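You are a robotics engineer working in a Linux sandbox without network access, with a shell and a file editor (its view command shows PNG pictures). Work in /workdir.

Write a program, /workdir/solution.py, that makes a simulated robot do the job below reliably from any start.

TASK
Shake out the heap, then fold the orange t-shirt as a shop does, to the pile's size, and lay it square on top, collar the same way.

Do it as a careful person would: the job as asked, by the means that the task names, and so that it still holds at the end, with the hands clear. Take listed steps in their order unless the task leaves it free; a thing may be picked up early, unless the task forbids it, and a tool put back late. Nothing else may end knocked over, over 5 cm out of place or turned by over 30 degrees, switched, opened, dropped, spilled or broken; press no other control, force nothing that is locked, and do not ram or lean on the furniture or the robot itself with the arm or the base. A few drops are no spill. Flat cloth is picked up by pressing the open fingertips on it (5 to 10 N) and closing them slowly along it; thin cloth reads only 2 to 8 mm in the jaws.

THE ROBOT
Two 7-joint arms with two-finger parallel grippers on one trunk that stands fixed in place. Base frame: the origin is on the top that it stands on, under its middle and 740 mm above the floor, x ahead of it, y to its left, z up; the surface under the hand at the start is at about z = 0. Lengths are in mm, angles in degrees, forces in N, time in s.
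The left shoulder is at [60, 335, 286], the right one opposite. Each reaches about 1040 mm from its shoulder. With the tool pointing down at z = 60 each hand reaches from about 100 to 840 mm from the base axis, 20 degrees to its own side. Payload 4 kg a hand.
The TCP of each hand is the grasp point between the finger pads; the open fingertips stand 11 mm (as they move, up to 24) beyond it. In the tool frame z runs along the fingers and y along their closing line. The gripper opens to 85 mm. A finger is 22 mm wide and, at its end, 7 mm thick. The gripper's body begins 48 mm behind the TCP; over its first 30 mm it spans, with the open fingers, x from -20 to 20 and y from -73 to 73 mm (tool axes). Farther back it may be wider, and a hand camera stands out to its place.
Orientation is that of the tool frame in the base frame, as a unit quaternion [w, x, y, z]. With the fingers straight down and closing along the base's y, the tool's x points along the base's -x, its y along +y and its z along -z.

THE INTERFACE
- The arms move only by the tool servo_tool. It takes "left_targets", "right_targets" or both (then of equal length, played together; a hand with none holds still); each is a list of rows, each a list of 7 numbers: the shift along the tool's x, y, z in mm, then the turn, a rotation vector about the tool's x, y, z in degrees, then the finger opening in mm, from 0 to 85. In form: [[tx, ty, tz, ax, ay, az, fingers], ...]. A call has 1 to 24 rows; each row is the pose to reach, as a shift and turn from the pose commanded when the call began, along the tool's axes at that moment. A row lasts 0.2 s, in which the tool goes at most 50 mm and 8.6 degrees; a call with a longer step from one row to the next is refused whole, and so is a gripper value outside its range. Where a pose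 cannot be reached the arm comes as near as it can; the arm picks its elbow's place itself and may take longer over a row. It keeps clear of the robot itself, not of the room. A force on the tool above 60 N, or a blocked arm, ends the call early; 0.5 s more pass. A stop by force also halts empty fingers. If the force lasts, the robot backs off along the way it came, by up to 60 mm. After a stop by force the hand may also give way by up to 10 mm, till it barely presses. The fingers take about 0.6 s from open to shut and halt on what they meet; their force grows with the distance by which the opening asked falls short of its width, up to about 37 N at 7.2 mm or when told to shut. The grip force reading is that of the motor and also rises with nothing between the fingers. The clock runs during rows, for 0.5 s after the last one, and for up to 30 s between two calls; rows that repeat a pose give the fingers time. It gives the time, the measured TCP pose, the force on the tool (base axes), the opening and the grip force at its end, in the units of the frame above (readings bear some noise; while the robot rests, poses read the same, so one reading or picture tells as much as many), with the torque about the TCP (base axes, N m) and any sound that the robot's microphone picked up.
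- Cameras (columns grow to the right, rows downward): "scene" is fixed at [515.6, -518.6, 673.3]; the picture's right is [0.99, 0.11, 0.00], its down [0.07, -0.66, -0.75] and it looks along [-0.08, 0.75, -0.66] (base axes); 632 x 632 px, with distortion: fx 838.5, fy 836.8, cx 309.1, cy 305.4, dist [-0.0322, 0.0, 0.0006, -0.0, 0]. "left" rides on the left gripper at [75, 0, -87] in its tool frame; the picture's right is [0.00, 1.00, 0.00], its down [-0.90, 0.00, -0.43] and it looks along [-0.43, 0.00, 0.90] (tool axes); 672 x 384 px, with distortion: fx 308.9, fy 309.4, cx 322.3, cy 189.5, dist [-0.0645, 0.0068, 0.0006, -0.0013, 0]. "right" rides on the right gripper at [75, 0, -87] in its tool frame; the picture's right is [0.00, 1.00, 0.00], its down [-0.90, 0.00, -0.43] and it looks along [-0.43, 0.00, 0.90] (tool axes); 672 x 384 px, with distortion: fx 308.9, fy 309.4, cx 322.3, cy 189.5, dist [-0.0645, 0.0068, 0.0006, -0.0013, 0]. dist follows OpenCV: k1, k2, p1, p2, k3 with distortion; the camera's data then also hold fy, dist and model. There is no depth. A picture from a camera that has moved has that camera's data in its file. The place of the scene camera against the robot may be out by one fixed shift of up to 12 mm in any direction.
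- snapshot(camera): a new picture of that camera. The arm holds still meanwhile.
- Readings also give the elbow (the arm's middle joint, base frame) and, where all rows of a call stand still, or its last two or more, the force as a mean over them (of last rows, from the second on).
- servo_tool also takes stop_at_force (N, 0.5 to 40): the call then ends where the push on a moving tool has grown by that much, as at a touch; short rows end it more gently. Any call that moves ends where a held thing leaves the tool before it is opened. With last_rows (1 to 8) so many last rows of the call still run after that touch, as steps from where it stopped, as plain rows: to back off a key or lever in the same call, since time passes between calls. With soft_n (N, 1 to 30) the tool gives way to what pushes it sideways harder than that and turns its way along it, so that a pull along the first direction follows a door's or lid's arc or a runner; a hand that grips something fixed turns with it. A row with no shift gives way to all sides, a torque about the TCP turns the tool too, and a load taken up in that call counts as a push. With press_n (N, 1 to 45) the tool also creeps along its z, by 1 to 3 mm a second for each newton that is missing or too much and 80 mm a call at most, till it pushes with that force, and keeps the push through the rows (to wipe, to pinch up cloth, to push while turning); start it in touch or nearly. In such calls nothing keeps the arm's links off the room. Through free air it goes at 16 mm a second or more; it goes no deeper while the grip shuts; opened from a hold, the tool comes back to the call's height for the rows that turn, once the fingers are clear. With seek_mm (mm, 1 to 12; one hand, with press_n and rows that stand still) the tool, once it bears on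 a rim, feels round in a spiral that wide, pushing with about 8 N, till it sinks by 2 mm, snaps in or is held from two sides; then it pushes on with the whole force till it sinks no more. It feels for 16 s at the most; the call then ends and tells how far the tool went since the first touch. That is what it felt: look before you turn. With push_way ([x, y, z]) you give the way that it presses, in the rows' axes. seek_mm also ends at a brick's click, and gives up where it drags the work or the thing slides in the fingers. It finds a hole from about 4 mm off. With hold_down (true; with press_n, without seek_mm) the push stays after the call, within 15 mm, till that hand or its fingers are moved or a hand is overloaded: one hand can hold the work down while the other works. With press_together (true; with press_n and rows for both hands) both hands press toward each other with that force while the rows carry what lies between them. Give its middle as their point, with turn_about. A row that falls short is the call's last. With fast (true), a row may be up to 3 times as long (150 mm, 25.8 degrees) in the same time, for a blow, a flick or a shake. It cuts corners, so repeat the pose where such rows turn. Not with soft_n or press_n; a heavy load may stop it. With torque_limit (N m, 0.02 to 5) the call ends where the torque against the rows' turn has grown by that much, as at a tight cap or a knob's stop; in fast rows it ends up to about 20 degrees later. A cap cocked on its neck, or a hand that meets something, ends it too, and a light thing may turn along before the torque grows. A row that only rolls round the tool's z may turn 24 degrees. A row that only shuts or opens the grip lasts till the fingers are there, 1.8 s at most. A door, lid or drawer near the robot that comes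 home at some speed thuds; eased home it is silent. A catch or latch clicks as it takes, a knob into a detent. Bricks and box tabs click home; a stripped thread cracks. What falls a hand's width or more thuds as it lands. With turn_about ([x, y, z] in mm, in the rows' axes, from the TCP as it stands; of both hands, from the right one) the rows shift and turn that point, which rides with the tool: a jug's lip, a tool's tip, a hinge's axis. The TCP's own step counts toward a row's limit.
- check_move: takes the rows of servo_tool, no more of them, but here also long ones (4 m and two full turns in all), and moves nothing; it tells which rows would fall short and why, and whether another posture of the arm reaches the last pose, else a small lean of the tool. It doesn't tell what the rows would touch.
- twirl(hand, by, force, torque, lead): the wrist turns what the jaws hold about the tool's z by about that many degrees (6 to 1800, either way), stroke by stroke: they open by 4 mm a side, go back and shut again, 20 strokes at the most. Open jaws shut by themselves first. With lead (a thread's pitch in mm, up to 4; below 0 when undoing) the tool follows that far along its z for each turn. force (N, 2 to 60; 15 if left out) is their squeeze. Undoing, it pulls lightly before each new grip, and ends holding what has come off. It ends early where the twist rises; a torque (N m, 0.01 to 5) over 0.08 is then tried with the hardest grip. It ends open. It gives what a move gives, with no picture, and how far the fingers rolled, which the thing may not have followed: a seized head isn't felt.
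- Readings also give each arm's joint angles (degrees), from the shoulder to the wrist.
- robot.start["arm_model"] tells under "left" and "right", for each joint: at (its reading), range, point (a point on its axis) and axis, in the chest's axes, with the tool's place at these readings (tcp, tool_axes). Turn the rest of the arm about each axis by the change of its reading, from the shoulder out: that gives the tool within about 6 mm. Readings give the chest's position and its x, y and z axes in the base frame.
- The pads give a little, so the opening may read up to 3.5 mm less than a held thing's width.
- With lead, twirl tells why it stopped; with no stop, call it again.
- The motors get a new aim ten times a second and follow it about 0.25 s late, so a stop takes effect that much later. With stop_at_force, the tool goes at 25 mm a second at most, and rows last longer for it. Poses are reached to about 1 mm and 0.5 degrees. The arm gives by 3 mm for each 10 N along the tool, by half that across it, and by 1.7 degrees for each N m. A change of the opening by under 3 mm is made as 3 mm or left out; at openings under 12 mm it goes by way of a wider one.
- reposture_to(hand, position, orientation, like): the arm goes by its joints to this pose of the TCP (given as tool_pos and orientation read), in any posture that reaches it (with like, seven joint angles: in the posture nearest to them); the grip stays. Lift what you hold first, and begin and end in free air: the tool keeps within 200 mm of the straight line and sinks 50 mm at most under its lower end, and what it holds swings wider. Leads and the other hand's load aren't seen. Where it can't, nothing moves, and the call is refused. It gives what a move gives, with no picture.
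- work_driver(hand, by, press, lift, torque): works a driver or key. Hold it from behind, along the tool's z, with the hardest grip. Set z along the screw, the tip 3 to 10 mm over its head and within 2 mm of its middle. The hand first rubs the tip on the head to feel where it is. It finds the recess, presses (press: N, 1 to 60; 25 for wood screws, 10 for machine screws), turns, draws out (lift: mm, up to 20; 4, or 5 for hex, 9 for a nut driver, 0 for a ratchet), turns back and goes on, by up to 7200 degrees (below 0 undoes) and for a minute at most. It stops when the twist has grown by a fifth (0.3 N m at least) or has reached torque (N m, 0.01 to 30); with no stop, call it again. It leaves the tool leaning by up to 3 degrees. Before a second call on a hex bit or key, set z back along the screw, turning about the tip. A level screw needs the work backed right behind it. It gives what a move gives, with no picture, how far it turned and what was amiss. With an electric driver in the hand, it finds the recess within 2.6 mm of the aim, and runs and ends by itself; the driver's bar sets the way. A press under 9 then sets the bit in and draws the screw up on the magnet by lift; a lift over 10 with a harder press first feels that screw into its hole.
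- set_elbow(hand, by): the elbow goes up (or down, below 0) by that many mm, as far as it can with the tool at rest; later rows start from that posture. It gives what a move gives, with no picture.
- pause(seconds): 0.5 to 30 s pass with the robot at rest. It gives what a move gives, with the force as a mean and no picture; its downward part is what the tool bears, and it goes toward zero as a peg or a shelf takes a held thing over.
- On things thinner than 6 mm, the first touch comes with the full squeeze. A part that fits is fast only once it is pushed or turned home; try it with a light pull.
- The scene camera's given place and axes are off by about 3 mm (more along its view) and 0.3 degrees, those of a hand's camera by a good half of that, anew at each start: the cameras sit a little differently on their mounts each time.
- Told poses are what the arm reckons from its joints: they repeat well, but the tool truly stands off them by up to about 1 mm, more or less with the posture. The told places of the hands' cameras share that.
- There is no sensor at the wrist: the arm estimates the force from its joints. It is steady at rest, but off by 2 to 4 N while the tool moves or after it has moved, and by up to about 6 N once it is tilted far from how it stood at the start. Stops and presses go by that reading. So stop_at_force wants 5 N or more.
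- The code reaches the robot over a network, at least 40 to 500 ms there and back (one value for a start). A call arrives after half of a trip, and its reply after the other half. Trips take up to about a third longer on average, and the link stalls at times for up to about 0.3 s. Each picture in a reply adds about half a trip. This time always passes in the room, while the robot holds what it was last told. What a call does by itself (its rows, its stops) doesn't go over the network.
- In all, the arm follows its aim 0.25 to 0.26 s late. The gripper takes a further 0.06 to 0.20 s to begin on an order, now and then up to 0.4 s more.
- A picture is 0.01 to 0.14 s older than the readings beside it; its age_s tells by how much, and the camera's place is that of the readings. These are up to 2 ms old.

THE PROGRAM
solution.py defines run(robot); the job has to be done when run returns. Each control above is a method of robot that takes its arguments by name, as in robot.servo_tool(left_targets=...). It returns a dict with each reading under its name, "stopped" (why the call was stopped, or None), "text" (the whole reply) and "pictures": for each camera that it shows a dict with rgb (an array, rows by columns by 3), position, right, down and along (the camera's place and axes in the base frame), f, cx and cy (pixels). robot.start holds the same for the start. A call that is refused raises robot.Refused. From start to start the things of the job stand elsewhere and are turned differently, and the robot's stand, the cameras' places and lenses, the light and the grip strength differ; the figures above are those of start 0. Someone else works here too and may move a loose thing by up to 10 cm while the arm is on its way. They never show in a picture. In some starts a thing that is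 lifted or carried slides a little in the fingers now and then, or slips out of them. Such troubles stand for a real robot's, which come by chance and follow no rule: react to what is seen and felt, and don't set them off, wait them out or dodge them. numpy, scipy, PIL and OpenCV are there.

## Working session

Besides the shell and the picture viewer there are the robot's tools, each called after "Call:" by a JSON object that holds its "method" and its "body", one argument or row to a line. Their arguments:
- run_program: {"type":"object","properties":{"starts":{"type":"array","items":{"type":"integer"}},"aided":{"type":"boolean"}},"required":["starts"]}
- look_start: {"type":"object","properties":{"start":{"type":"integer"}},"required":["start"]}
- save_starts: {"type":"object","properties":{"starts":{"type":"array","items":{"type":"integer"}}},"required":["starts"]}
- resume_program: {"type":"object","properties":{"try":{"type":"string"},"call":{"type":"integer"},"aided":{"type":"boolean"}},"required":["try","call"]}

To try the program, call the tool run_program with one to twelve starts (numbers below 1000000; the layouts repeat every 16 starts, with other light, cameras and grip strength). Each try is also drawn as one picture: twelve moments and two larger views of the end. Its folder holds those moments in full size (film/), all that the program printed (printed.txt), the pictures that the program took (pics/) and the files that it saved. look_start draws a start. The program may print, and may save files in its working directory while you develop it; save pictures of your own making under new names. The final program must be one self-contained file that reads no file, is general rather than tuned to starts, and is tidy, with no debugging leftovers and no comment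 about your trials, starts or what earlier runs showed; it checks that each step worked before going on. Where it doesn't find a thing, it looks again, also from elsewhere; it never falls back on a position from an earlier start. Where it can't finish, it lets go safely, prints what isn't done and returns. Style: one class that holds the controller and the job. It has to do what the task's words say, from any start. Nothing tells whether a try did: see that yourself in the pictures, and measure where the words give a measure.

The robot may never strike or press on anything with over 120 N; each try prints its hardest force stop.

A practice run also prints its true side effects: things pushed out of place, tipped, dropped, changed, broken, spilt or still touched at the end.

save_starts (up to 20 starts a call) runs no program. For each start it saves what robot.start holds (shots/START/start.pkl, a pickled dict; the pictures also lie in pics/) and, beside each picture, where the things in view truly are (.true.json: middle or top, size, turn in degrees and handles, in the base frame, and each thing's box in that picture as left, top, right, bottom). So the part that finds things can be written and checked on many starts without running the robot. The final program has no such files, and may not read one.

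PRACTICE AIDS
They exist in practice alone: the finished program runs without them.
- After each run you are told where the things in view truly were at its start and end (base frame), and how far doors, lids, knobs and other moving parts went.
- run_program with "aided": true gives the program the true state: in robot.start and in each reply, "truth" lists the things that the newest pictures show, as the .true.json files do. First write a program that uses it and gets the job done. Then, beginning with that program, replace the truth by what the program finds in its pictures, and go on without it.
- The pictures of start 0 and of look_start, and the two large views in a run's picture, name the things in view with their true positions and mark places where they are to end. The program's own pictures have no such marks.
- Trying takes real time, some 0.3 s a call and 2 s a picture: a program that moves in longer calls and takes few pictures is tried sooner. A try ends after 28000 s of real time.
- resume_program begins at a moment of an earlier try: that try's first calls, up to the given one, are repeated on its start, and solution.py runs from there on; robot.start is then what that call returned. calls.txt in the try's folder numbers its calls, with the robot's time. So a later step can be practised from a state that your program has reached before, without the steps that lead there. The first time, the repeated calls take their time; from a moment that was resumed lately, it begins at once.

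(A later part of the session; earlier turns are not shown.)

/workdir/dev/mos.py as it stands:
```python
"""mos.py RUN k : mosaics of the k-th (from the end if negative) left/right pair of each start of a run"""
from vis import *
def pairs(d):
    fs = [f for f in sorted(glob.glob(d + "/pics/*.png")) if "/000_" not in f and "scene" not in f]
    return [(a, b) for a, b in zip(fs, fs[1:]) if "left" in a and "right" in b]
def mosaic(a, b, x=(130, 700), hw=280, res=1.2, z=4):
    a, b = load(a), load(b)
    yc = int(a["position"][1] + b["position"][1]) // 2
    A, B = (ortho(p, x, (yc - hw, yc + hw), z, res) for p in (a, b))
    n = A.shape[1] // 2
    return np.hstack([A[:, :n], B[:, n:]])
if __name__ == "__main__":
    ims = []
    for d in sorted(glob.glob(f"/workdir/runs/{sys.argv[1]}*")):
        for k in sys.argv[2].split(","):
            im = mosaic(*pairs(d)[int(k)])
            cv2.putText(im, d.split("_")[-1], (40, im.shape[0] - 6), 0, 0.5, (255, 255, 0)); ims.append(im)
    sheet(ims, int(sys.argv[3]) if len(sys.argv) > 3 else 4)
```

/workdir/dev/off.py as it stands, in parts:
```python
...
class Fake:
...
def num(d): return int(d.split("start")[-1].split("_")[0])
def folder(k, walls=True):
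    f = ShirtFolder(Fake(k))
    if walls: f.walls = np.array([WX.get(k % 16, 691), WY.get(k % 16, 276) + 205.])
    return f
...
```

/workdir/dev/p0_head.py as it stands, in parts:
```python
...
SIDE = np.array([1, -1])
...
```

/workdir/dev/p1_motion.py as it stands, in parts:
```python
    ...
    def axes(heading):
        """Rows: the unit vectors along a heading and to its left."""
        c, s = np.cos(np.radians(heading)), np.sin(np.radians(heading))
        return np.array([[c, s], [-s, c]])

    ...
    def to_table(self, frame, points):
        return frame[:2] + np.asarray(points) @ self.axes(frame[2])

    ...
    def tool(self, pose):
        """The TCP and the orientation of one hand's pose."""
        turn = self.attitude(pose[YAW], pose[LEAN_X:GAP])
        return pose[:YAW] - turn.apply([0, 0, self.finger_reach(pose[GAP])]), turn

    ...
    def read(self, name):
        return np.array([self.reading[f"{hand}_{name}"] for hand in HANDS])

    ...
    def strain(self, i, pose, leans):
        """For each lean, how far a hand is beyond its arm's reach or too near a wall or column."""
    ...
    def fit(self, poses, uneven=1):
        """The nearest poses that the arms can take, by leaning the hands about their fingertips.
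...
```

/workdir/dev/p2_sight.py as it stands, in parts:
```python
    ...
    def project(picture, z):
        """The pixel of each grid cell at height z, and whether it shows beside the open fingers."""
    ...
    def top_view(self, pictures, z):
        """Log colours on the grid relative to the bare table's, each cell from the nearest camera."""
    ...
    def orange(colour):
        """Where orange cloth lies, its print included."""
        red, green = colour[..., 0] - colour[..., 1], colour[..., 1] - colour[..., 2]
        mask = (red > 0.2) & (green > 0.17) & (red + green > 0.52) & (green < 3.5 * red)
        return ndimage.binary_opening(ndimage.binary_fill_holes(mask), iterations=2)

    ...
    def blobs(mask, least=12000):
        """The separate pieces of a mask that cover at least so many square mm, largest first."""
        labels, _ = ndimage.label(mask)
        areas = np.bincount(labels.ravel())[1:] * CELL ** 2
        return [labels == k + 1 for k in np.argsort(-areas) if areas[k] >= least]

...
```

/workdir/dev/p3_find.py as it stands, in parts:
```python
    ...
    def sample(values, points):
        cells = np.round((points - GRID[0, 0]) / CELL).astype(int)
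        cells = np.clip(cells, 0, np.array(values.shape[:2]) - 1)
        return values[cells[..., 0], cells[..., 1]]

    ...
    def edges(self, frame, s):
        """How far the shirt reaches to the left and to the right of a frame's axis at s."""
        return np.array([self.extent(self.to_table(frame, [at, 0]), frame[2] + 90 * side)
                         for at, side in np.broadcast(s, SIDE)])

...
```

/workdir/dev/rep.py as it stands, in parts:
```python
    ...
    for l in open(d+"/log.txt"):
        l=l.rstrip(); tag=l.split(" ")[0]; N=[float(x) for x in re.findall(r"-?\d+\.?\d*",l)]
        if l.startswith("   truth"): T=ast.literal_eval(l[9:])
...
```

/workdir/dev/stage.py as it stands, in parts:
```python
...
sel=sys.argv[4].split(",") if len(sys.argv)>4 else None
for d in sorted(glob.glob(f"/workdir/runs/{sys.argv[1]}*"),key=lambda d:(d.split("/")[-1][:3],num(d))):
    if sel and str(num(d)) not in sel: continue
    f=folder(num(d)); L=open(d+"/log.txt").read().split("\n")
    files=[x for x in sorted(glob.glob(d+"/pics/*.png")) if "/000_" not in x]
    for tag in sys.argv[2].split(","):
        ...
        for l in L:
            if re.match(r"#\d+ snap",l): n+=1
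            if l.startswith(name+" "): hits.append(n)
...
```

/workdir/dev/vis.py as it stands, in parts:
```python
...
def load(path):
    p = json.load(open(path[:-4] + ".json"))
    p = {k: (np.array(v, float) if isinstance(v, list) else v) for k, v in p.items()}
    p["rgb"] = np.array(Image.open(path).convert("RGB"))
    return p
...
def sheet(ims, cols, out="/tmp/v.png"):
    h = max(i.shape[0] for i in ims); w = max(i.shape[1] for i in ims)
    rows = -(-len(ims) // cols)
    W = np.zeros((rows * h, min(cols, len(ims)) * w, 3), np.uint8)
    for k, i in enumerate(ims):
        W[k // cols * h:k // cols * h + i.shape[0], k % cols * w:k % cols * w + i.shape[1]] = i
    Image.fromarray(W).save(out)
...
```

View /tmp/v.png

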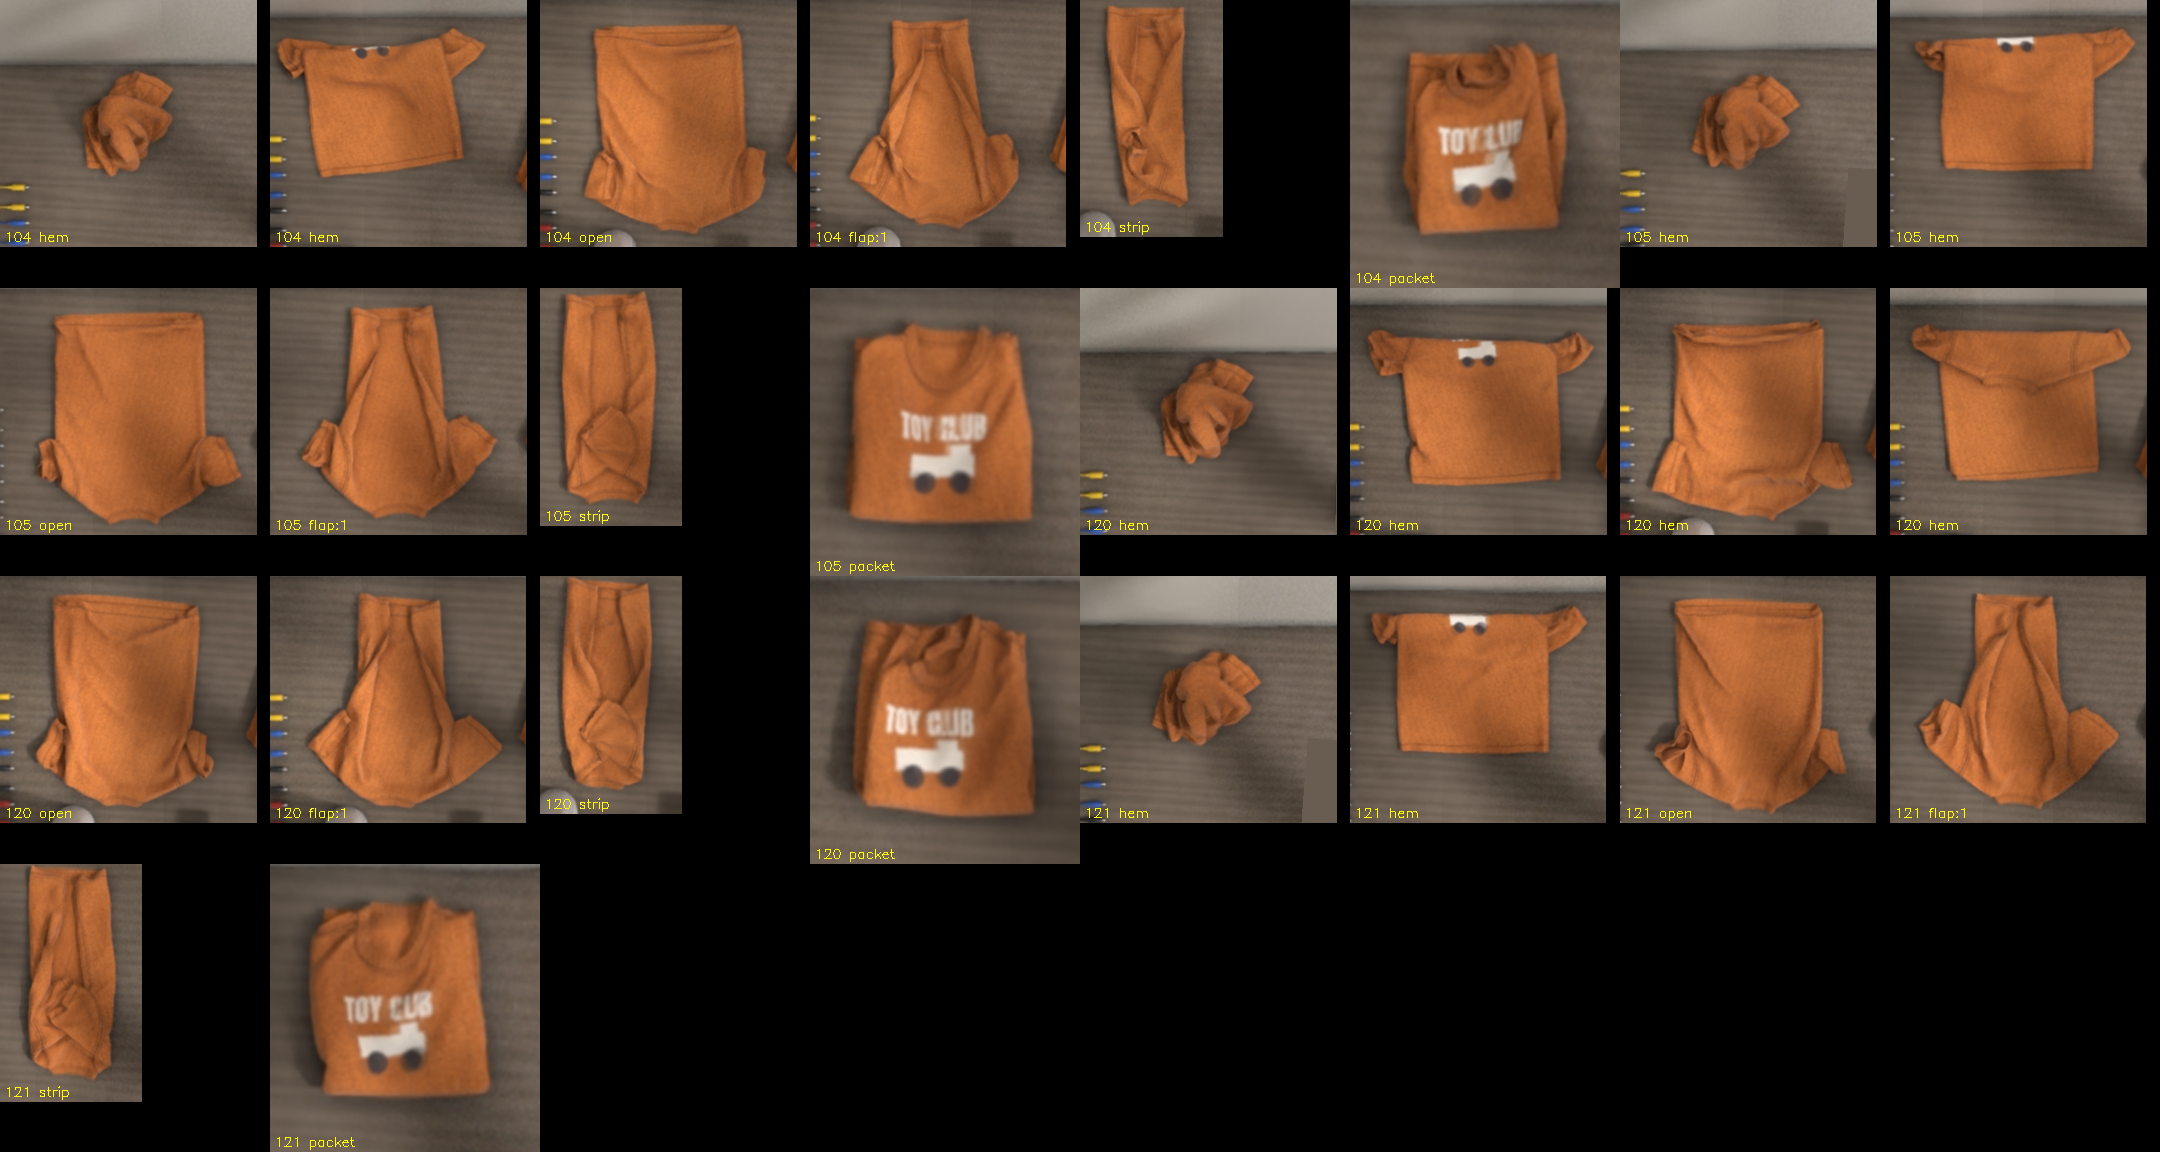

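```bash
cd /workdir/dev; cat > t_mid.py <<'EOF'
from off import *
import re
ims=[]; R=[]
for d in sorted(glob.glob(f"/workdir/runs/{sys.argv[1]}*"),key=num):
    f=folder(num(d)); L=open(d+"/log.txt").read().split("\n")
    files=[x for x in sorted(glob.glob(d+"/pics/*.png")) if "/000_" not in x]
    n=0; mids=[]
    for l in L:
        if re.match(r"#\d+ snap",l): n+=1
        N=[float(x) for x in re.findall(r"-?\d+\.?\d*",l)]
        if l.startswith("flap ") and not mids: T=N[2:4]
        if l.startswith("mid "): mids.append((files[n-1],N,T))
        if l.startswith("flap ") and mids:
            c,_=f.top_view([load(x) for x in files[n-2:n]],6); 
            for fn,N,T in mids:
                i=int(N[0]); fr=np.array(N[1:4]); s,t,z=N[4:7]; t*=SIDE[i]
                f.shirt=[b for b in f.blobs(f.orange(c)) if f.sample(b,f.to_table(fr,[-200,0]))][0]
                fin=[f.edges(fr,s+ds)[i] for ds in (-30,0,30,60)]
                p=load(fn); u,v,seen=f.project(p,6)
                col=np.log(cv2.remap(p["rgb"].astype(np.float32),u,v,cv2.INTER_LINEAR)+4); rb=col[...,0]-col[...,2]
                E=[]
                for ds in (0,30,60):
                    ts=np.arange(40,200,2.); P=f.to_table(fr,np.c_[0*ts+s+ds,SIDE[i]*ts]); ok=f.sample(seen,P); r=f.sample(rb,P)[ok]
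                    if ok.sum()<10: E.append(np.nan); continue
                    g=r[:-3]-r[3:]; E.append(ts[ok][np.argmax(g)]+3)
                tt=max(T[i],210)-19; end=2*78-tt
                print(num(d),i,f"vis {T[i]:.0f} s {s:.0f} hand {t:.0f},{z:.0f} end {end:.0f} mid",np.round(E),"fin",np.round(fin), "geo",np.round(E[0]+np.hypot(E[0]-t,z)), "from fin", np.round(2*fin[1]-end))
                im=cv2.resize(p["rgb"],None,fx=.5,fy=.5); cv2.putText(im,f"{num(d)} {i}",(4,14),0,0.5,(255,255,0)); ims.append(im)
sheet(ims,6)
EOF
python t_mid.py 017
```

```text
112 0 vis 190 s -296 hand 36,91 end -35 mid [99. 89. 95.] fin [88. 92. 94. 95.] geo 210.0 from fin 219.0
112 1 vis 206 s -292 hand 36,91 end -35 mid [97. 95. 95.] fin [82. 86. 88. 87.] geo 207.0 from fin 207.0
113 0 vis 196 s -303 hand 36,91 end -35 mid [ 95.  99. 101.] fin [79. 81. 82. 84.] geo 203.0 from fin 196.0
113 1 vis 204 s -298 hand 36,91 end -35 mid [51. 93. 93.] fin [89. 89. 90. 90.] geo 143.0 from fin 214.0
114 0 vis 192 s -306 hand 35,91 end -35 mid [95. 97. 99.] fin [89. 91. 92. 94.] geo 204.0 from fin 218.0
114 1 vis 214 s -295 hand 33,94 end -39 mid [ 99.  99. 101.] fin [83. 85. 88. 88.] geo 214.0 from fin 209.0
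115 0 vis 192 s -283 hand 35,91 end -35 mid [103. 103. 107.] fin [78. 82. 84. 86.] geo 217.0 from fin 200.0
115 1 vis 208 s -302 hand 35,91 end -35 mid [103.  95.  91.] fin [88. 90. 90. 90.] geo 217.0 from fin 214.0
116 0 vis 195 s -310 hand 34,92 end -35 mid [95. 97. 99.] fin [95. 95. 95. 93.] geo 205.0 from fin 225.0
116 1 vis 211 s -304 hand 34,92 end -36 mid [99. 95. 95.] fin [85. 87. 87. 87.] geo 212.0 from fin 209.0
117 0 vis 178 s -304 hand 34,91 end -35 mid [93. 93. 95.] fin [91. 90. 90. 89.] geo 202.0 from fin 215.0
117 1 vis 212 s -299 hand 34,92 end -36 mid [101.  93.  89.] fin [81. 82. 86. 89.] geo 215.0 from fin 201.0
118 0 vis 182 s -332 hand 35,91 end -35 mid [ 93.  99. 101.] fin [76. 76. 76. 75.] geo 201.0 from fin 188.0
118 1 vis 203 s -304 hand 35,91 end -35 mid [101. 101. 103.] fin [92. 94. 95. 97.] geo 214.0 from fin 222.0
119 0 vis 193 s -292 hand 35,91 end -35 mid [99. 95. 97.] fin [81. 85. 87. 88.] geo 210.0 from fin 205.0
119 1 vis 209 s -296 hand 35,91 end -35 mid [95. 89. 89.] fin [85. 87. 87. 90.] geo 204.0 from fin 209.0
119 0 vis 193 s -292 hand 35,91 end -35 mid [99. 95. 97.] fin [163. 169. 161. 154.] geo 210.0 from fin 373.0
119 1 vis 209 s -296 hand 35,91 end -35 mid [95. 89. 89.] fin [161. 161. 131. 134.] geo 204.0 from fin 357.0
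119 0 vis 193 s -292 hand 35,91 end -35 mid [99. 95. 97.] fin [153. 173. 163. 128.] geo 210.0 from fin 381.0
119 1 vis 209 s -296 hand 35,91 end -35 mid [95. 89. 89.] fin [165. 155. 149. 104.] geo 204.0 from fin 345.0
119 0 vis 193 s -292 hand 35,91 end -35 mid [99. 95. 97.] fin [153. 173. 163. 128.] geo 210.0 from fin 381.0
119 1 vis 209 s -296 hand 35,91 end -35 mid [95. 89. 89.] fin [165. 155. 149. 104.] geo 204.0 from fin 345.0
119 0 vis 193 s -292 hand 35,91 end -35 mid [99. 95. 97.] fin [95. 85. 87. 84.] geo 210.0 from fin 205.0
119 1 vis 209 s -296 hand 35,91 end -35 mid [95. 89. 89.] fin [69. 69. 67. 66.] geo 204.0 from fin 173.0
119 0 vis 193 s -309 hand 35,91 end -35 mid [51. 97. 93.] fin [83. 77. 76. 77.] geo 143.0 from fin 190.0
119 1 vis 209 s -320 hand 35,91 end -35 mid [91. 93. 93.] fin [79. 81. 80. 78.] geo 198.0 from fin 197.0
120 0 vis 186 s -317 hand 35,91 end -35 mid [101.  97.  97.] fin [85. 90. 92. 94.] geo 214.0 from fin 214.0
120 1 vis 216 s -314 hand 32,96 end -42 mid [99. 95. 99.] fin [75. 76. 78. 84.] geo 216.0 from fin 194.0
121 0 vis 202 s -288 hand 35,91 end -35 mid [ 99. 103. 103.] fin [89. 89. 88. 84.] geo 210.0 from fin 212.0
121 1 vis 210 s -302 hand 35,91 end -35 mid [99. 95. 93.] fin [87. 87. 88. 92.] geo 210.0 from fin 210.0
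122 0 vis 196 s -320 hand 34,92 end -35 mid [103. 103. 103.] fin [89. 90. 88. 89.] geo 217.0 from fin 214.0
122 1 vis 213 s -294 hand 33,94 end -38 mid [97. 93. 95.] fin [89. 90. 89. 93.] geo 211.0 from fin 218.0
125 0 vis 204 s -295 hand 35,91 end -35 mid [93. 91. 95.] fin [85. 88. 90. 95.] geo 201.0 from fin 211.0
125 1 vis 202 s -292 hand 35,91 end -35 mid [45. 81. 95.] fin [92. 92. 93. 95.] geo 137.0 from fin 219.0
```

View /tmp/v.png

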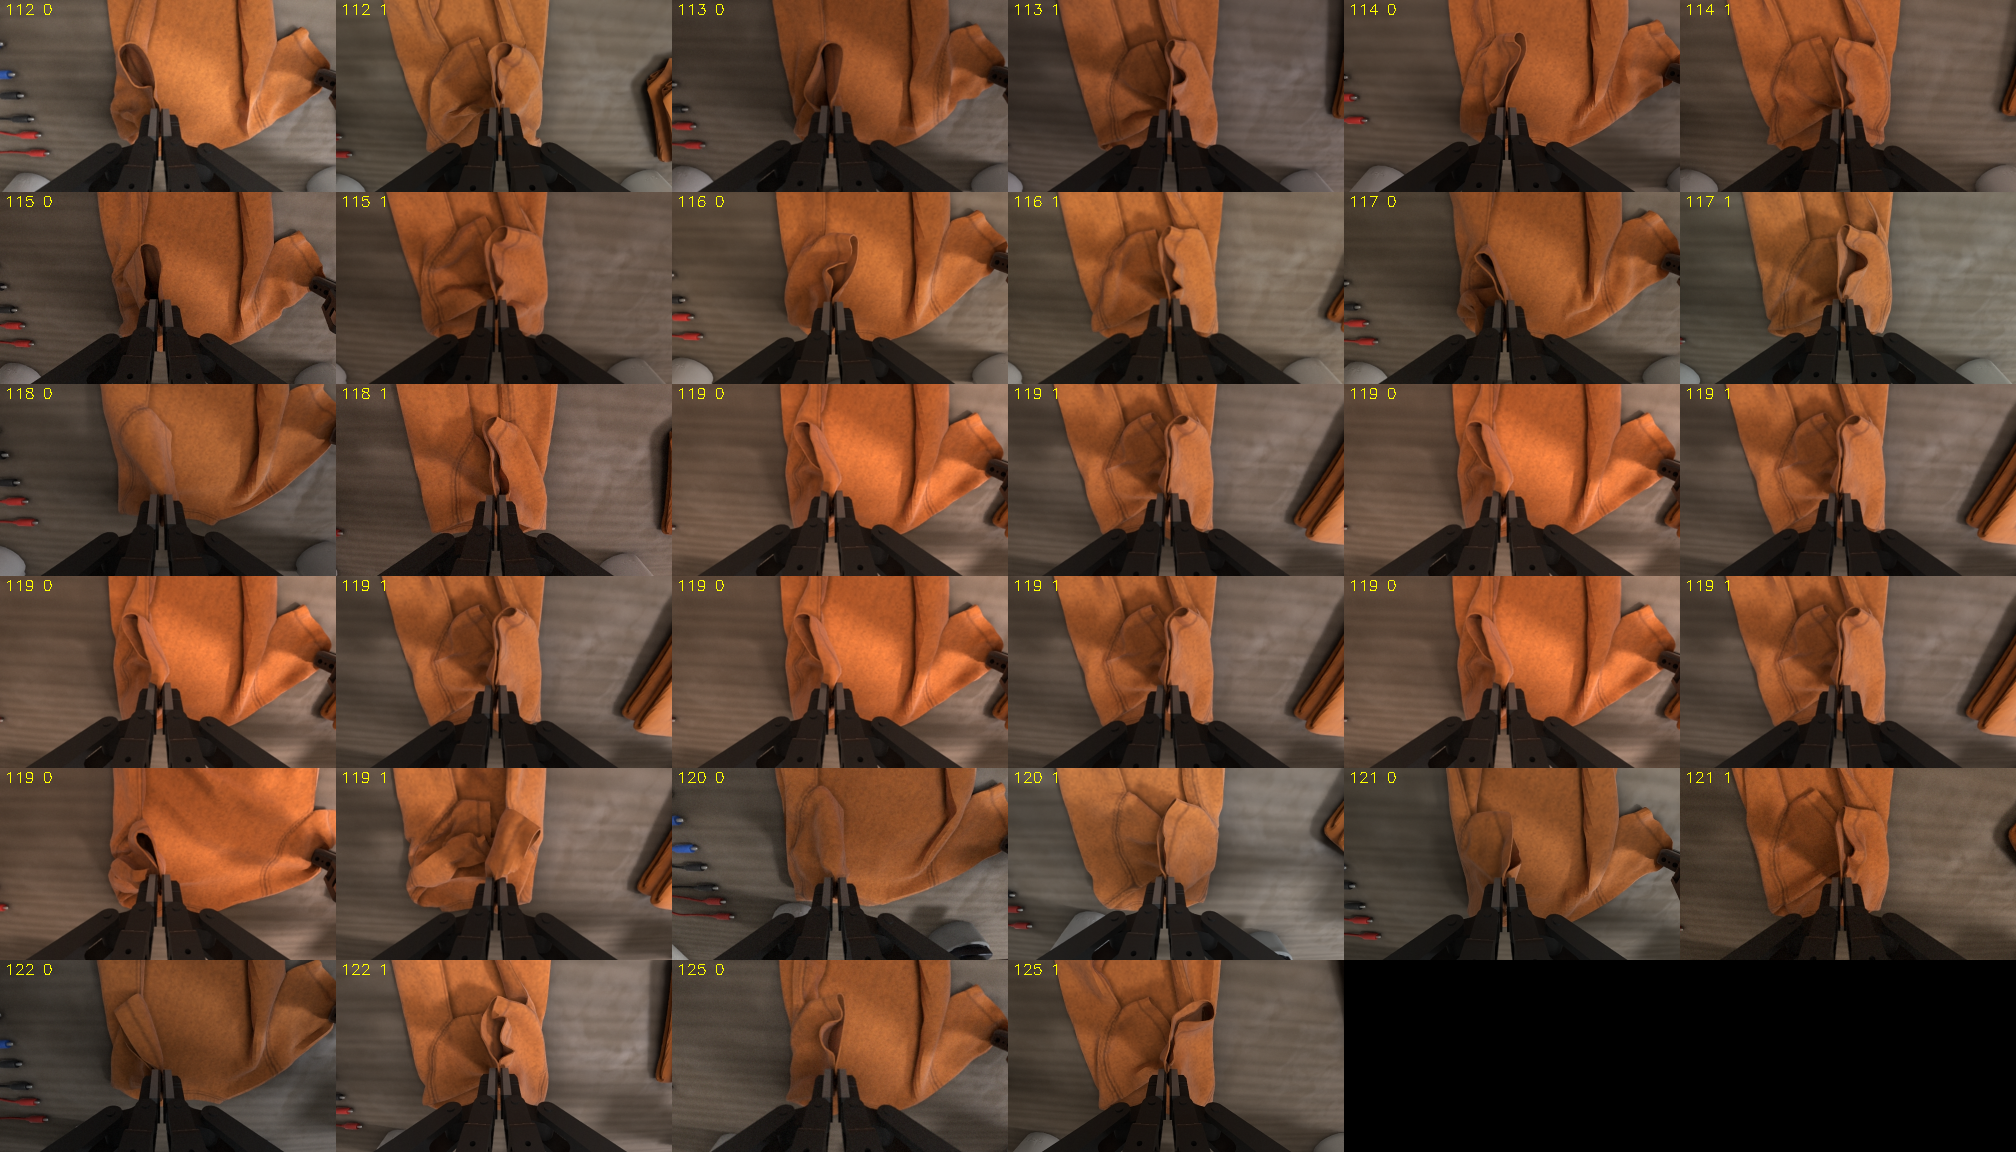

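```bash
cd /workdir/runs; for d in 016_* 017_*; do grep -h "turn_collar" $d/log.txt | python3 -c "
import sys,re
L=[l for l in sys.stdin]
out=[]
for k,l in enumerate(L):
    if 'pinch n=1 ' in l:
        def P(l): return [re.match(r' (\S+) F(\S+) w(\S+) E\S+ J(\S+)',x).groups() for x in l.split('|')[1:]]
        a,b,c,e=[P(L[k+j]) for j in (-3,-2,-1,0)]
        n=P(L[k+1])
        out.append(' | '.join(f\"{b[h][0]:>11} F {a[h][1].split(',')[2]:>2},{b[h][1].split(',')[2]:>2},{c[h][1].split(',')[2]:>2} z{c[h][0].split(',')[2]} w {c[h][2]},{e[h][2]},{n[h][2]}\"+(f' J{b[h][3]}' if h==0 else '') for h in (0,1)))
for o in out: print('$d'[9:],o)
"; done
```

```text
100   205,55,28 F -1, 5, 6 z29 w 2.4,2.4,2.4 J23,38,-28,139,-54,2,143 |  206,-87,27 F  1,10, 6 z29 w 4.9,4.3,4.3
101   204,53,27 F  2, 6,12 z28 w 4.5,3.8,3.8 J23,39,-29,139,-44,0,130 |  205,-91,28 F  3, 8, 9 z29 w 4.5,3.8,3.8
102   201,13,26 F  1, 7, 5 z28 w 2.8,2.8,2.8 J34,38,-22,133,-41,6,122 | 209,-124,27 F -1, 8, 5 z30 w 4.8,4.4,4.4
103  262,289,25 F  1, 4, 5 z27 w 3.2,3.2,3.2 J-20,36,-17,140,-10,18,153 |  249,142,26 F  0, 4, 6 z29 w 3.6,3.6,3.6
104  170,269,29 F  3,15, 8 z28 w 2.4,2.0,2.0 J-34,50,-16,140,-15,30,158 |  158,130,28 F  1, 6, 5 z29 w 4.4,4.1,4.4
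105  235,279,28 F  1,14, 9 z29 w 1.5,1.1,25.8 J-27,39,-19,141,-15,21,158 |  234,112,27 F  0, 6, 7 z28 w 4.6,4.6,26.2
105  239,273,27 F  3,14,14 z29 w 3.0,3.0,2.7 J-28,40,-23,141,-10,19,152 |  236,117,27 F  1, 5, 7 z29 w 4.6,4.6,4.2
106  179,222,26 F  1, 6, 9 z26 w 4.8,4.8,4.3 J-25,50,-19,142,-28,24,171 |   186,68,27 F -1, 9, 6 z29 w 4.8,4.3,3.2
108    188,2,28 F  1, 6, 8 z29 w 4.8,2.9,2.3 J35,38,-25,134,-40,3,119 | 198,-148,28 F -1, 9, 4 z28 w 4.0,3.6,3.2
96   200,82,28 F  1, 6, 7 z28 w 4.4,2.7,2.4 J12,41,-32,141,-45,2,140 |  193,-65,28 F  2, 7, 8 z28 w 4.4,4.4,4.1
97   198,69,27 F  0, 5, 4 z28 w 4.8,4.5,4.5 J20,39,-30,141,-38,0,128 |  197,-84,28 F  0, 6, 6 z29 w 4.8,4.8,4.5
98  196,121,28 F  1, 5,10 z28 w 3.2,2.9,2.3 J-2,46,-29,142,-50,13,164 |  197,-37,27 F  2, 5,12 z28 w 4.3,4.3,4.1
99   192,72,28 F  0, 6, 8 z30 w 3.3,3.3,2.9 J22,38,-29,142,-52,0,141 |  199,-83,28 F -1, 8, 8 z30 w 4.4,2.9,2.9
112   202,98,29 F  2, 9, 9 z30 w 1.6,1.6,1.6 J14,39,-26,141,-53,7,153 |  205,-56,28 F  0, 7, 7 z29 w 3.8,3.8,3.8
114  197,123,28 F -1, 5, 8 z28 w 4.0,3.3,2.6 J8,41,-19,142,-59,17,172 |  183,-33,27 F  1, 6, 6 z28 w 4.0,4.0,3.6
115   189,49,27 F  1, 5, 4 z27 w 3.2,3.2,3.2 J24,39,-31,140,-48,-1,134 |  196,-89,28 F  2, 9, 8 z30 w 4.5,4.5,4.0
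116   192,74,27 F -1, 3, 4 z28 w 2.9,2.9,2.9 J16,41,-33,142,-57,0,151 |  190,-83,28 F  0, 5, 4 z29 w 3.9,3.9,3.6
117   205,73,27 F  0, 5, 7 z28 w 2.8,2.8,2.8 J21,38,-26,140,-57,4,152 |  194,-86,28 F  2, 6, 9 z29 w 2.4,2.4,2.4
118   193,31,27 F  1, 7, 3 z28 w 4.0,4.0,3.6 J30,38,-25,137,-54,4,139 | 205,-116,28 F  0, 7, 8 z29 w 4.4,4.0,4.0
119  242,253,27 F -1, 5, 6 z29 w 4.9,4.9,4.3 J-24,40,-20,142,-24,19,164 |  244,112,29 F  2, 7, 9 z29 w 4.9,3.2,2.7
120  163,300,32 F  1,16, 7 z30 w 0.0,0.0,25.9 J-33,50,-10,135,-12,39,155 |  134,149,27 F  0, 3, 5 z28 w 3.8,3.5,26.2
120  163,298,31 F  0,14,10 z30 w 0.0,0.0,25.9 J-31,50,-8,136,-13,39,156 |  138,152,27 F  1, 4, 6 z29 w 3.2,3.2,26.2
120  161,292,30 F  0,10,14 z29 w 3.5,3.5,3.5 J-34,50,-17,137,-4,35,145 |  139,157,26 F -1, 2, 5 z28 w 3.5,3.5,3.5
121  235,254,27 F -1, 4, 5 z28 w 3.2,3.2,2.4 J-21,40,-18,142,-23,20,162 |  231,103,27 F -1, 4, 6 z29 w 4.0,3.5,3.5
122  189,243,26 F  1, 8, 6 z27 w 4.3,4.3,4.1 J-26,48,-16,141,-26,27,170 |   182,74,28 F  1, 7, 6 z29 w 4.8,4.3,4.1
125  204,174,29 F -1,11, 6 z30 w 2.5,2.5,2.5 J-5,43,-16,142,-47,22,173 |   208,21,28 F -1, 7, 6 z29 w 3.6,3.6,3.2
```

```bash
cd /workdir/dev; cat > t_lean.py <<'EOF'
from off import *
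np.set_printoptions(precision=0,suppress=True)
f=folder(8)
for P in [(150,300),(160,269),(230,279),(240,253),(180,235),(200,174),(200,100)]:
  for h in (135,115):
    out=[]
    for un in (3,6,12):
        inward=-f.axes(h)[0]; gap=24
        p=np.array([[*P,0,h-90,-13,-13,gap],[300,-200,0,-45,0,0,gap]],float); p[0,4:6]+=inward*np.degrees(np.arcsin(3/31))
        q=f.fit(p,un)[0]; ac,al,_=f.tool(q)[1].as_matrix().T
        rise=al[2]*np.sign(al[:2]@inward)*31
        out.append(f"yaw {q[3]:.0f} lean {q[4:6]} inner-outer {rise:5.1f} roll {np.degrees(np.arcsin(ac[2])):3.0f} strain {f.strain(0,q,q[None,4:6])[0]:.0f}")
    print(P,h," | ".join(out))
EOF
python t_lean.py
```

```text
(150, 300) 135 yaw 65 lean [-31. -34.] inner-outer  -6.8 roll  43 strain 0 | yaw 69 lean [-30. -38.] inner-outer  -6.9 roll  46 strain 1 | yaw 69 lean [-30. -38.] inner-outer  -6.9 roll  46 strain 1
(150, 300) 115 yaw 58 lean [-36. -28.] inner-outer  -7.5 roll  42 strain 0 | yaw 59 lean [-36. -29.] inner-outer  -7.5 roll  43 strain 0 | yaw 59 lean [-36. -30.] inner-outer  -7.6 roll  43 strain 0
(160, 269) 135 yaw 59 lean [-25. -31.] inner-outer  -2.8 roll  39 strain 4 | yaw 60 lean [-25. -32.] inner-outer  -2.9 roll  40 strain 5 | yaw 61 lean [-25. -33.] inner-outer  -3.0 roll  41 strain 5
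(160, 269) 115 yaw 51 lean [-31. -26.] inner-outer  -4.0 roll  40 strain 0 | yaw 51 lean [-31. -26.] inner-outer  -4.0 roll  40 strain 0 | yaw 53 lean [-32. -28.] inner-outer  -4.3 roll  41 strain 0
(230, 279) 135 yaw 50 lean [-14. -21.] inner-outer   1.4 roll  25 strain 0 | yaw 51 lean [-14. -22.] inner-outer   1.5 roll  26 strain 0 | yaw 51 lean [-14. -22.] inner-outer   1.5 roll  26 strain 0
(230, 279) 115 yaw 49 lean [-15. -20.] inner-outer   1.0 roll  25 strain 0 | yaw 49 lean [-15. -20.] inner-outer   1.0 roll  25 strain 0 | yaw 49 lean [-15. -20.] inner-outer   1.0 roll  25 strain 0
(240, 253) 135 yaw 45 lean [-14. -21.] inner-outer   2.6 roll  25 strain 0 | yaw 45 lean [-14. -22.] inner-outer   2.9 roll  25 strain 0 | yaw 45 lean [-14. -22.] inner-outer   2.9 roll  25 strain 0
(240, 253) 115 yaw 42 lean [-14. -19.] inner-outer   2.6 roll  23 strain 0 | yaw 43 lean [-14. -20.] inner-outer   2.7 roll  24 strain 0 | yaw 43 lean [-15. -20.] inner-outer   2.4 roll  25 strain 0
(180, 235) 135 yaw 49 lean [-24. -29.] inner-outer   0.5 roll  38 strain 0 | yaw 51 lean [-24. -31.] inner-outer   0.4 roll  39 strain 0 | yaw 52 lean [-24. -32.] inner-outer   0.4 roll  40 strain 0
(180, 235) 115 yaw 43 lean [-25. -24.] inner-outer   0.2 roll  35 strain 0 | yaw 43 lean [-25. -24.] inner-outer   0.2 roll  35 strain 0 | yaw 44 lean [-25. -25.] inner-outer   0.3 roll  35 strain 0
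(200, 174) 135 yaw 45 lean [-22. -27.] inner-outer   1.8 roll  35 strain 0 | yaw 45 lean [-22. -29.] inner-outer   2.5 roll  36 strain 0 | yaw 45 lean [-22. -30.] inner-outer   2.9 roll  37 strain 0
(200, 174) 115 yaw 27 lean [-21. -22.] inner-outer   5.1 roll  29 strain 0 | yaw 27 lean [-21. -22.] inner-outer   5.1 roll  29 strain 0 | yaw 29 lean [-22. -23.] inner-outer   5.0 roll  30 strain 0
(200, 100) 135 yaw 45 lean [-16. -20.] inner-outer   1.5 roll  25 strain 0 | yaw 45 lean [-18. -24.] inner-outer   2.2 roll  30 strain 0 | yaw 45 lean [-19. -26.] inner-outer   2.5 roll  32 strain 0
(200, 100) 115 yaw 25 lean [-16. -20.] inner-outer   5.9 roll  23 strain 0 | yaw 25 lean [-16. -20.] inner-outer   5.9 roll  23 strain 0 | yaw 25 lean [-17. -21.] inner-outer   6.2 roll  24 strain 0
```

```bash
cd /workdir/dev; python -c "
from off import *
s=Fake(0).start
print(s['arm_model']['left']['range']); print(s['arm_model']['right']['range'])
"; cat kin.py; cat x_check.py | head -40
```

```text
[[-175.0, 175.0], [-126.0, 126.0], [-175.0, 175.0], [2.0, 145.0], [-175.0, 175.0], [-117.0, 117.0], [-175.0, 175.0]]
[[-175.0, 175.0], [-126.0, 126.0], [-175.0, 175.0], [2.0, 145.0], [-175.0, 175.0], [-117.0, 117.0], [-175.0, 175.0]]
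import pickle, numpy as np
from scipy.spatial.transform import Rotation as Rot
from scipy.optimize import least_squares
from base import ori
M = pickle.load(open('/workdir/shots/0/start.pkl','rb'))['arm_model']
def fk(h, q):
    m = M[h]; R = np.eye(3); t = np.zeros(3); pts = []
    for a, p, ax, qq in zip(m['at'], m['point'], m['axis'], q):
        p = np.array(p); pts.append(R @ p + t + [0,0,286])
        r = Rot.from_rotvec(np.array(ax) * np.radians(qq - a)).as_matrix()
        t = t + R @ (p - r @ p); R = R @ r
    return R @ m['tcp'] + t + [0,0,286], R @ np.array(m['tool_axes']).T, pts
def ik(h, p, r, q0=None):
    q0 = np.array(M[h]['at']) if q0 is None else q0
    def f(q):
        P, R, pts = fk(h, q)
        return np.r_[P - p, 300 * Rot.from_matrix(R @ r.as_matrix().T).as_rotvec(), 0.002 * (q - q0)[:6], 0.003*(710-pts[3][2])]
    rg = np.array(M[h]['range']).T.copy(); rg[:, 6] = [-400, 400]
    s = least_squares(f, q0, bounds=rg)
    return s.x, np.linalg.norm(s.fun[:6])
if __name__ == "__main__":
    for h, p, o in [('left',[300,150,500],(0,0)),('left',[300,150,600],(0,0)),('left',[400,250,550],(0,0)),('left',[400,250,650],(0,30)),('right',[400,-250,550],(0,0)),('right',[611,-141,10],(0,0)),('right',[611,-141,10],(90,0)),('right',[611,-141,10],(-90,0)),('left',[532,48,10],(0,0)),('left',[532,48,10],(90,0)),
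        ('left',[100,100,10],(0,0)),('right',[100,-100,10],(0,0)),('left',[0,100,10],(0,0)),('right',[0,-100,10],(0,0)),('right',[270,-400,50],(0,0)),('left',[350,-400,50],(0,0)),('left',[450,-300,50],(0,0)),('right',[500,350,10],(0,0)),('right',[400,450,10],(0,0)),('left',[400,550,10],(0,0))]:
        q, e = ik(h, np.array(p, float), ori(*o)); print(h, p, o, q.round(), round(e, 1))

def run(robot):
    log=open("log.txt","w")
    f=ShirtFolder(robot); f.ease_arms(); f.walls=np.array([746,736.])
    for y,cx,wall in ((-60,170,696),(20,170,696),(145,140,646),(195,185,696),(200,107,596)):
        f.walls=np.array([746,736.]); above=f.pair(np.array([cx+210,y,0.]),0,150,450,90,outward=-10,gap=85); f.move(above,step=100,fast=True); f.ease_arms()
        f.walls[0]=wall
        frame=np.array([cx+435,y,0.])
        for name,y0,y1,out in (("in/in",[45,45],[135,135],22),("in/out",[45,225],[135,315],13),("out/out",[225,225],[315,315],13),("out/in",[225,45],[315,135],13),("in/out18",[45,225],[120,300],18)):
            p0=f.fit(f.pair(frame,-400,60,3,y0,-11,-11,gap=0),4)
            path=[f.fit(f.vary(p0,z=190)),f.fit(f.vary(p0,z=70)),p0]
            for sh in np.linspace(0,1,13)[1:]:
                k=min(1,3*sh)
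                path.append(f.fit(f.pair(frame,-200-200*np.cos(np.pi*sh),60,3+28*sh+140*np.sin(np.pi*sh),np.array(y0)+(np.array(y1)-y0)*sh,-11-5*k,-11-(out-11)*k)))
            o={}
            for i,hand in enumerate(HANDS):
                origin,start=f.tool(f.pose[i]); rows=[]
                for p in path:
                    tcp,turn=f.tool(p[i]); rows.append([*start.inv().apply(tcp-origin),*(start.inv()*turn).as_rotvec(degrees=True),0])
                o[hand+"_targets"]=np.array(rows).tolist()
            try: t=robot.check_move(**o)["text"]
            except Exception as e: t=str(e)
            print(y,cx,name,p0[:,3:6].round().tolist(),path[-1][:,3:6].round().tolist(),t.replace("\n"," ").replace("hand would fall short","").replace("(1 is at the shoulder)","")[:230],file=log,flush=True)
```

```bash
cd /workdir/runs; grep -A12 "Starting over: test" 017_start113/log.txt | grep "^#" | cut -c1-250; grep survey 017_start113/log.txt | tail -1; echo; grep -h "shake_and_lay n=" 017_start120/log.txt | cut -c1-220 | head -5; cd ../dev; python stage.py 01[67] hem,open 8 101,103,115,119
```

```text
#63 [1019s t=136.1] servo attempt/unfold/pinch n=6 | 174,259,186 F2,2,-1 w31.5 E110,274,700 J52,10,-14,133,17,67,12 | 174,-8,90 F0,1,1 w31.9 E204,-186,654 J47,29,-35,124,34,36,-16 
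#64 [1027s t=137.8] servo attempt/unfold/pinch n=5 | 174,259,120 F2,-1,-1 w31.5 E150,203,677 J56,22,-11,139,21,52,4 | 173,-8,25 F0,1,1 w31.9 E208,-124,622 J56,37,-23,126,44,24,-26 
#65 [1056s t=140.7] servo attempt/unfold/pinch n=7 | 189,259,119 F2,1,0 w0.0 E149,200,676 J58,22,-10,139,25,51,2 | 188,-7,25 F-1,1,4 w2.3 E194,-119,625 J59,37,-19,127,47,23,-29 
#66 [1066s t=141.6] servo attempt/unfold/pinch n=1 | 189,258,130 F2,2,-2 w0.0 E142,214,682 J57,20,-10,138,24,54,3 | 189,-8,36 F1,0,1 w2.3 E196,-131,631 J57,35,-22,126,45,26,-27 
#67 [1107s t=146.2] servo attempt/unfold/bring_back n=15 | 296,265,502 F3,2,-1 w0.0 E38,363,705 J49,-5,2,82,26,113,52 | 297,-4,504 F-1,1,0 w2.3 E158,-274,691 J33,16,-39,54,17,110,25 
#68 [1125s t=148.8] servo unfold/bring_back/shake_and_lay n=6 | 295,267,517 F1,-2,0 w0.0 E28,373,703 J47,-7,1,80,26,113,53 | 297,-4,519 F0,2,-1 w2.3 E166,-269,689 J33,17,-42,50,19,114,24 
#69 [1141s t=151.3] servo unfold/bring_back/shake_and_lay n=24 | 210,270,499 F2,2,-2 w0.0 E-39,429,683 J43,-19,-4,88,16,112,49 | 214,-4,500 F0,0,0 w2.3 E122,-293,700 J37,10,-43,62,14,108,15 STOP stopped in row 5 (left hand): the arm was blocked (uppe
#70 [1153s t=153.0] servo attempt/put_down/bring_back n=5 | 295,271,504 F1,1,-1 w0.0 E2,388,699 J41,-11,5,82,17,107,59 | 297,-4,504 F0,1,0 w2.3 E160,-274,691 J33,16,-40,54,17,110,24 
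#71 [1168s t=155.4] servo put_down/bring_back/shake_and_lay n=6 | 294,270,519 F2,2,-2 w0.0 E4,384,699 J40,-11,4,79,18,109,60 | 297,-4,520 F0,0,0 w2.3 E163,-268,689 J34,17,-40,50,18,114,25 
#72 [1185s t=158.1] servo put_down/bring_back/shake_and_lay n=24 | 192,267,489 F2,0,-1 w0.0 E-62,431,676 J38,-22,-8,91,12,110,50 | 190,-4,494 F0,0,0 w2.3 E109,-299,703 J39,8,-43,66,13,107,12 STOP stopped in row 6 (left hand): the arm was blocked (upp
#73 [1211s t=160.8] servo attempt/put_down n=10 | 192,267,489 F2,0,-1 w0.0 E-62,431,676 J38,-22,-8,91,12,110,50 | 189,-4,102 F1,1,1 w2.3 E186,-189,662 J50,27,-31,122,34,38,-16 
survey [694. 480.] [ 358.9 -366.7   18.4] [225.9 187.3] 38.00262278818676 [590.   -4.2   0. ]

#22 [275s t=50.6] servo spread/spread_by_ends/shake_and_lay n=6 | 300,426,520 F0,0,-1 w2.6 E30,322,705 J-25,-4,-2,71,0,113,146 | 299,2,520 F0,-1,-2 w3.2 E215,-273,673 J23,24,-65,48,26,117,108 
#23 [347s t=56.0] servo spread/spread_by_ends/shake_and_lay n=23 | 512,426,41 F1,1,-1 w2.6 E321,421,603 J-18,41,-9,103,10,35,137 | 512,3,41 F0,-1,0 w3.2 E411,-255,505 J13,59,-46,80,46,59,111 
#35 [515s t=80.3] servo spread/spread_by_hem/shake_and_lay n=6 | 300,353,520 F0,0,-3 w2.9 E10,303,703 J-34,-7,-22,73,-3,113,101 | 300,74,520 F0,-2,-2 w2.9 E191,-211,668 J44,25,-34,38,16,114,22 
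#36 [584s t=86.6] servo spread/spread_by_hem/shake_and_lay n=24 | 482,352,74 F-2,0,-2 w2.9 E292,415,627 J-19,36,-23,109,22,39,73 | 481,77,75 F2,-1,-1 w2.9 E349,-162,541 J31,53,-26,72,24,60,30 
#37 [596s t=87.7] servo spread/spread_by_hem/shake_and_lay n=2 | 502,352,41 F1,0,0 w2.9 E324,415,602 J-17,42,-21,106,23,36,72 | 501,77,41 F1,0,1 w2.9 E366,-155,515 J31,57,-25,70,24,58,32 
```

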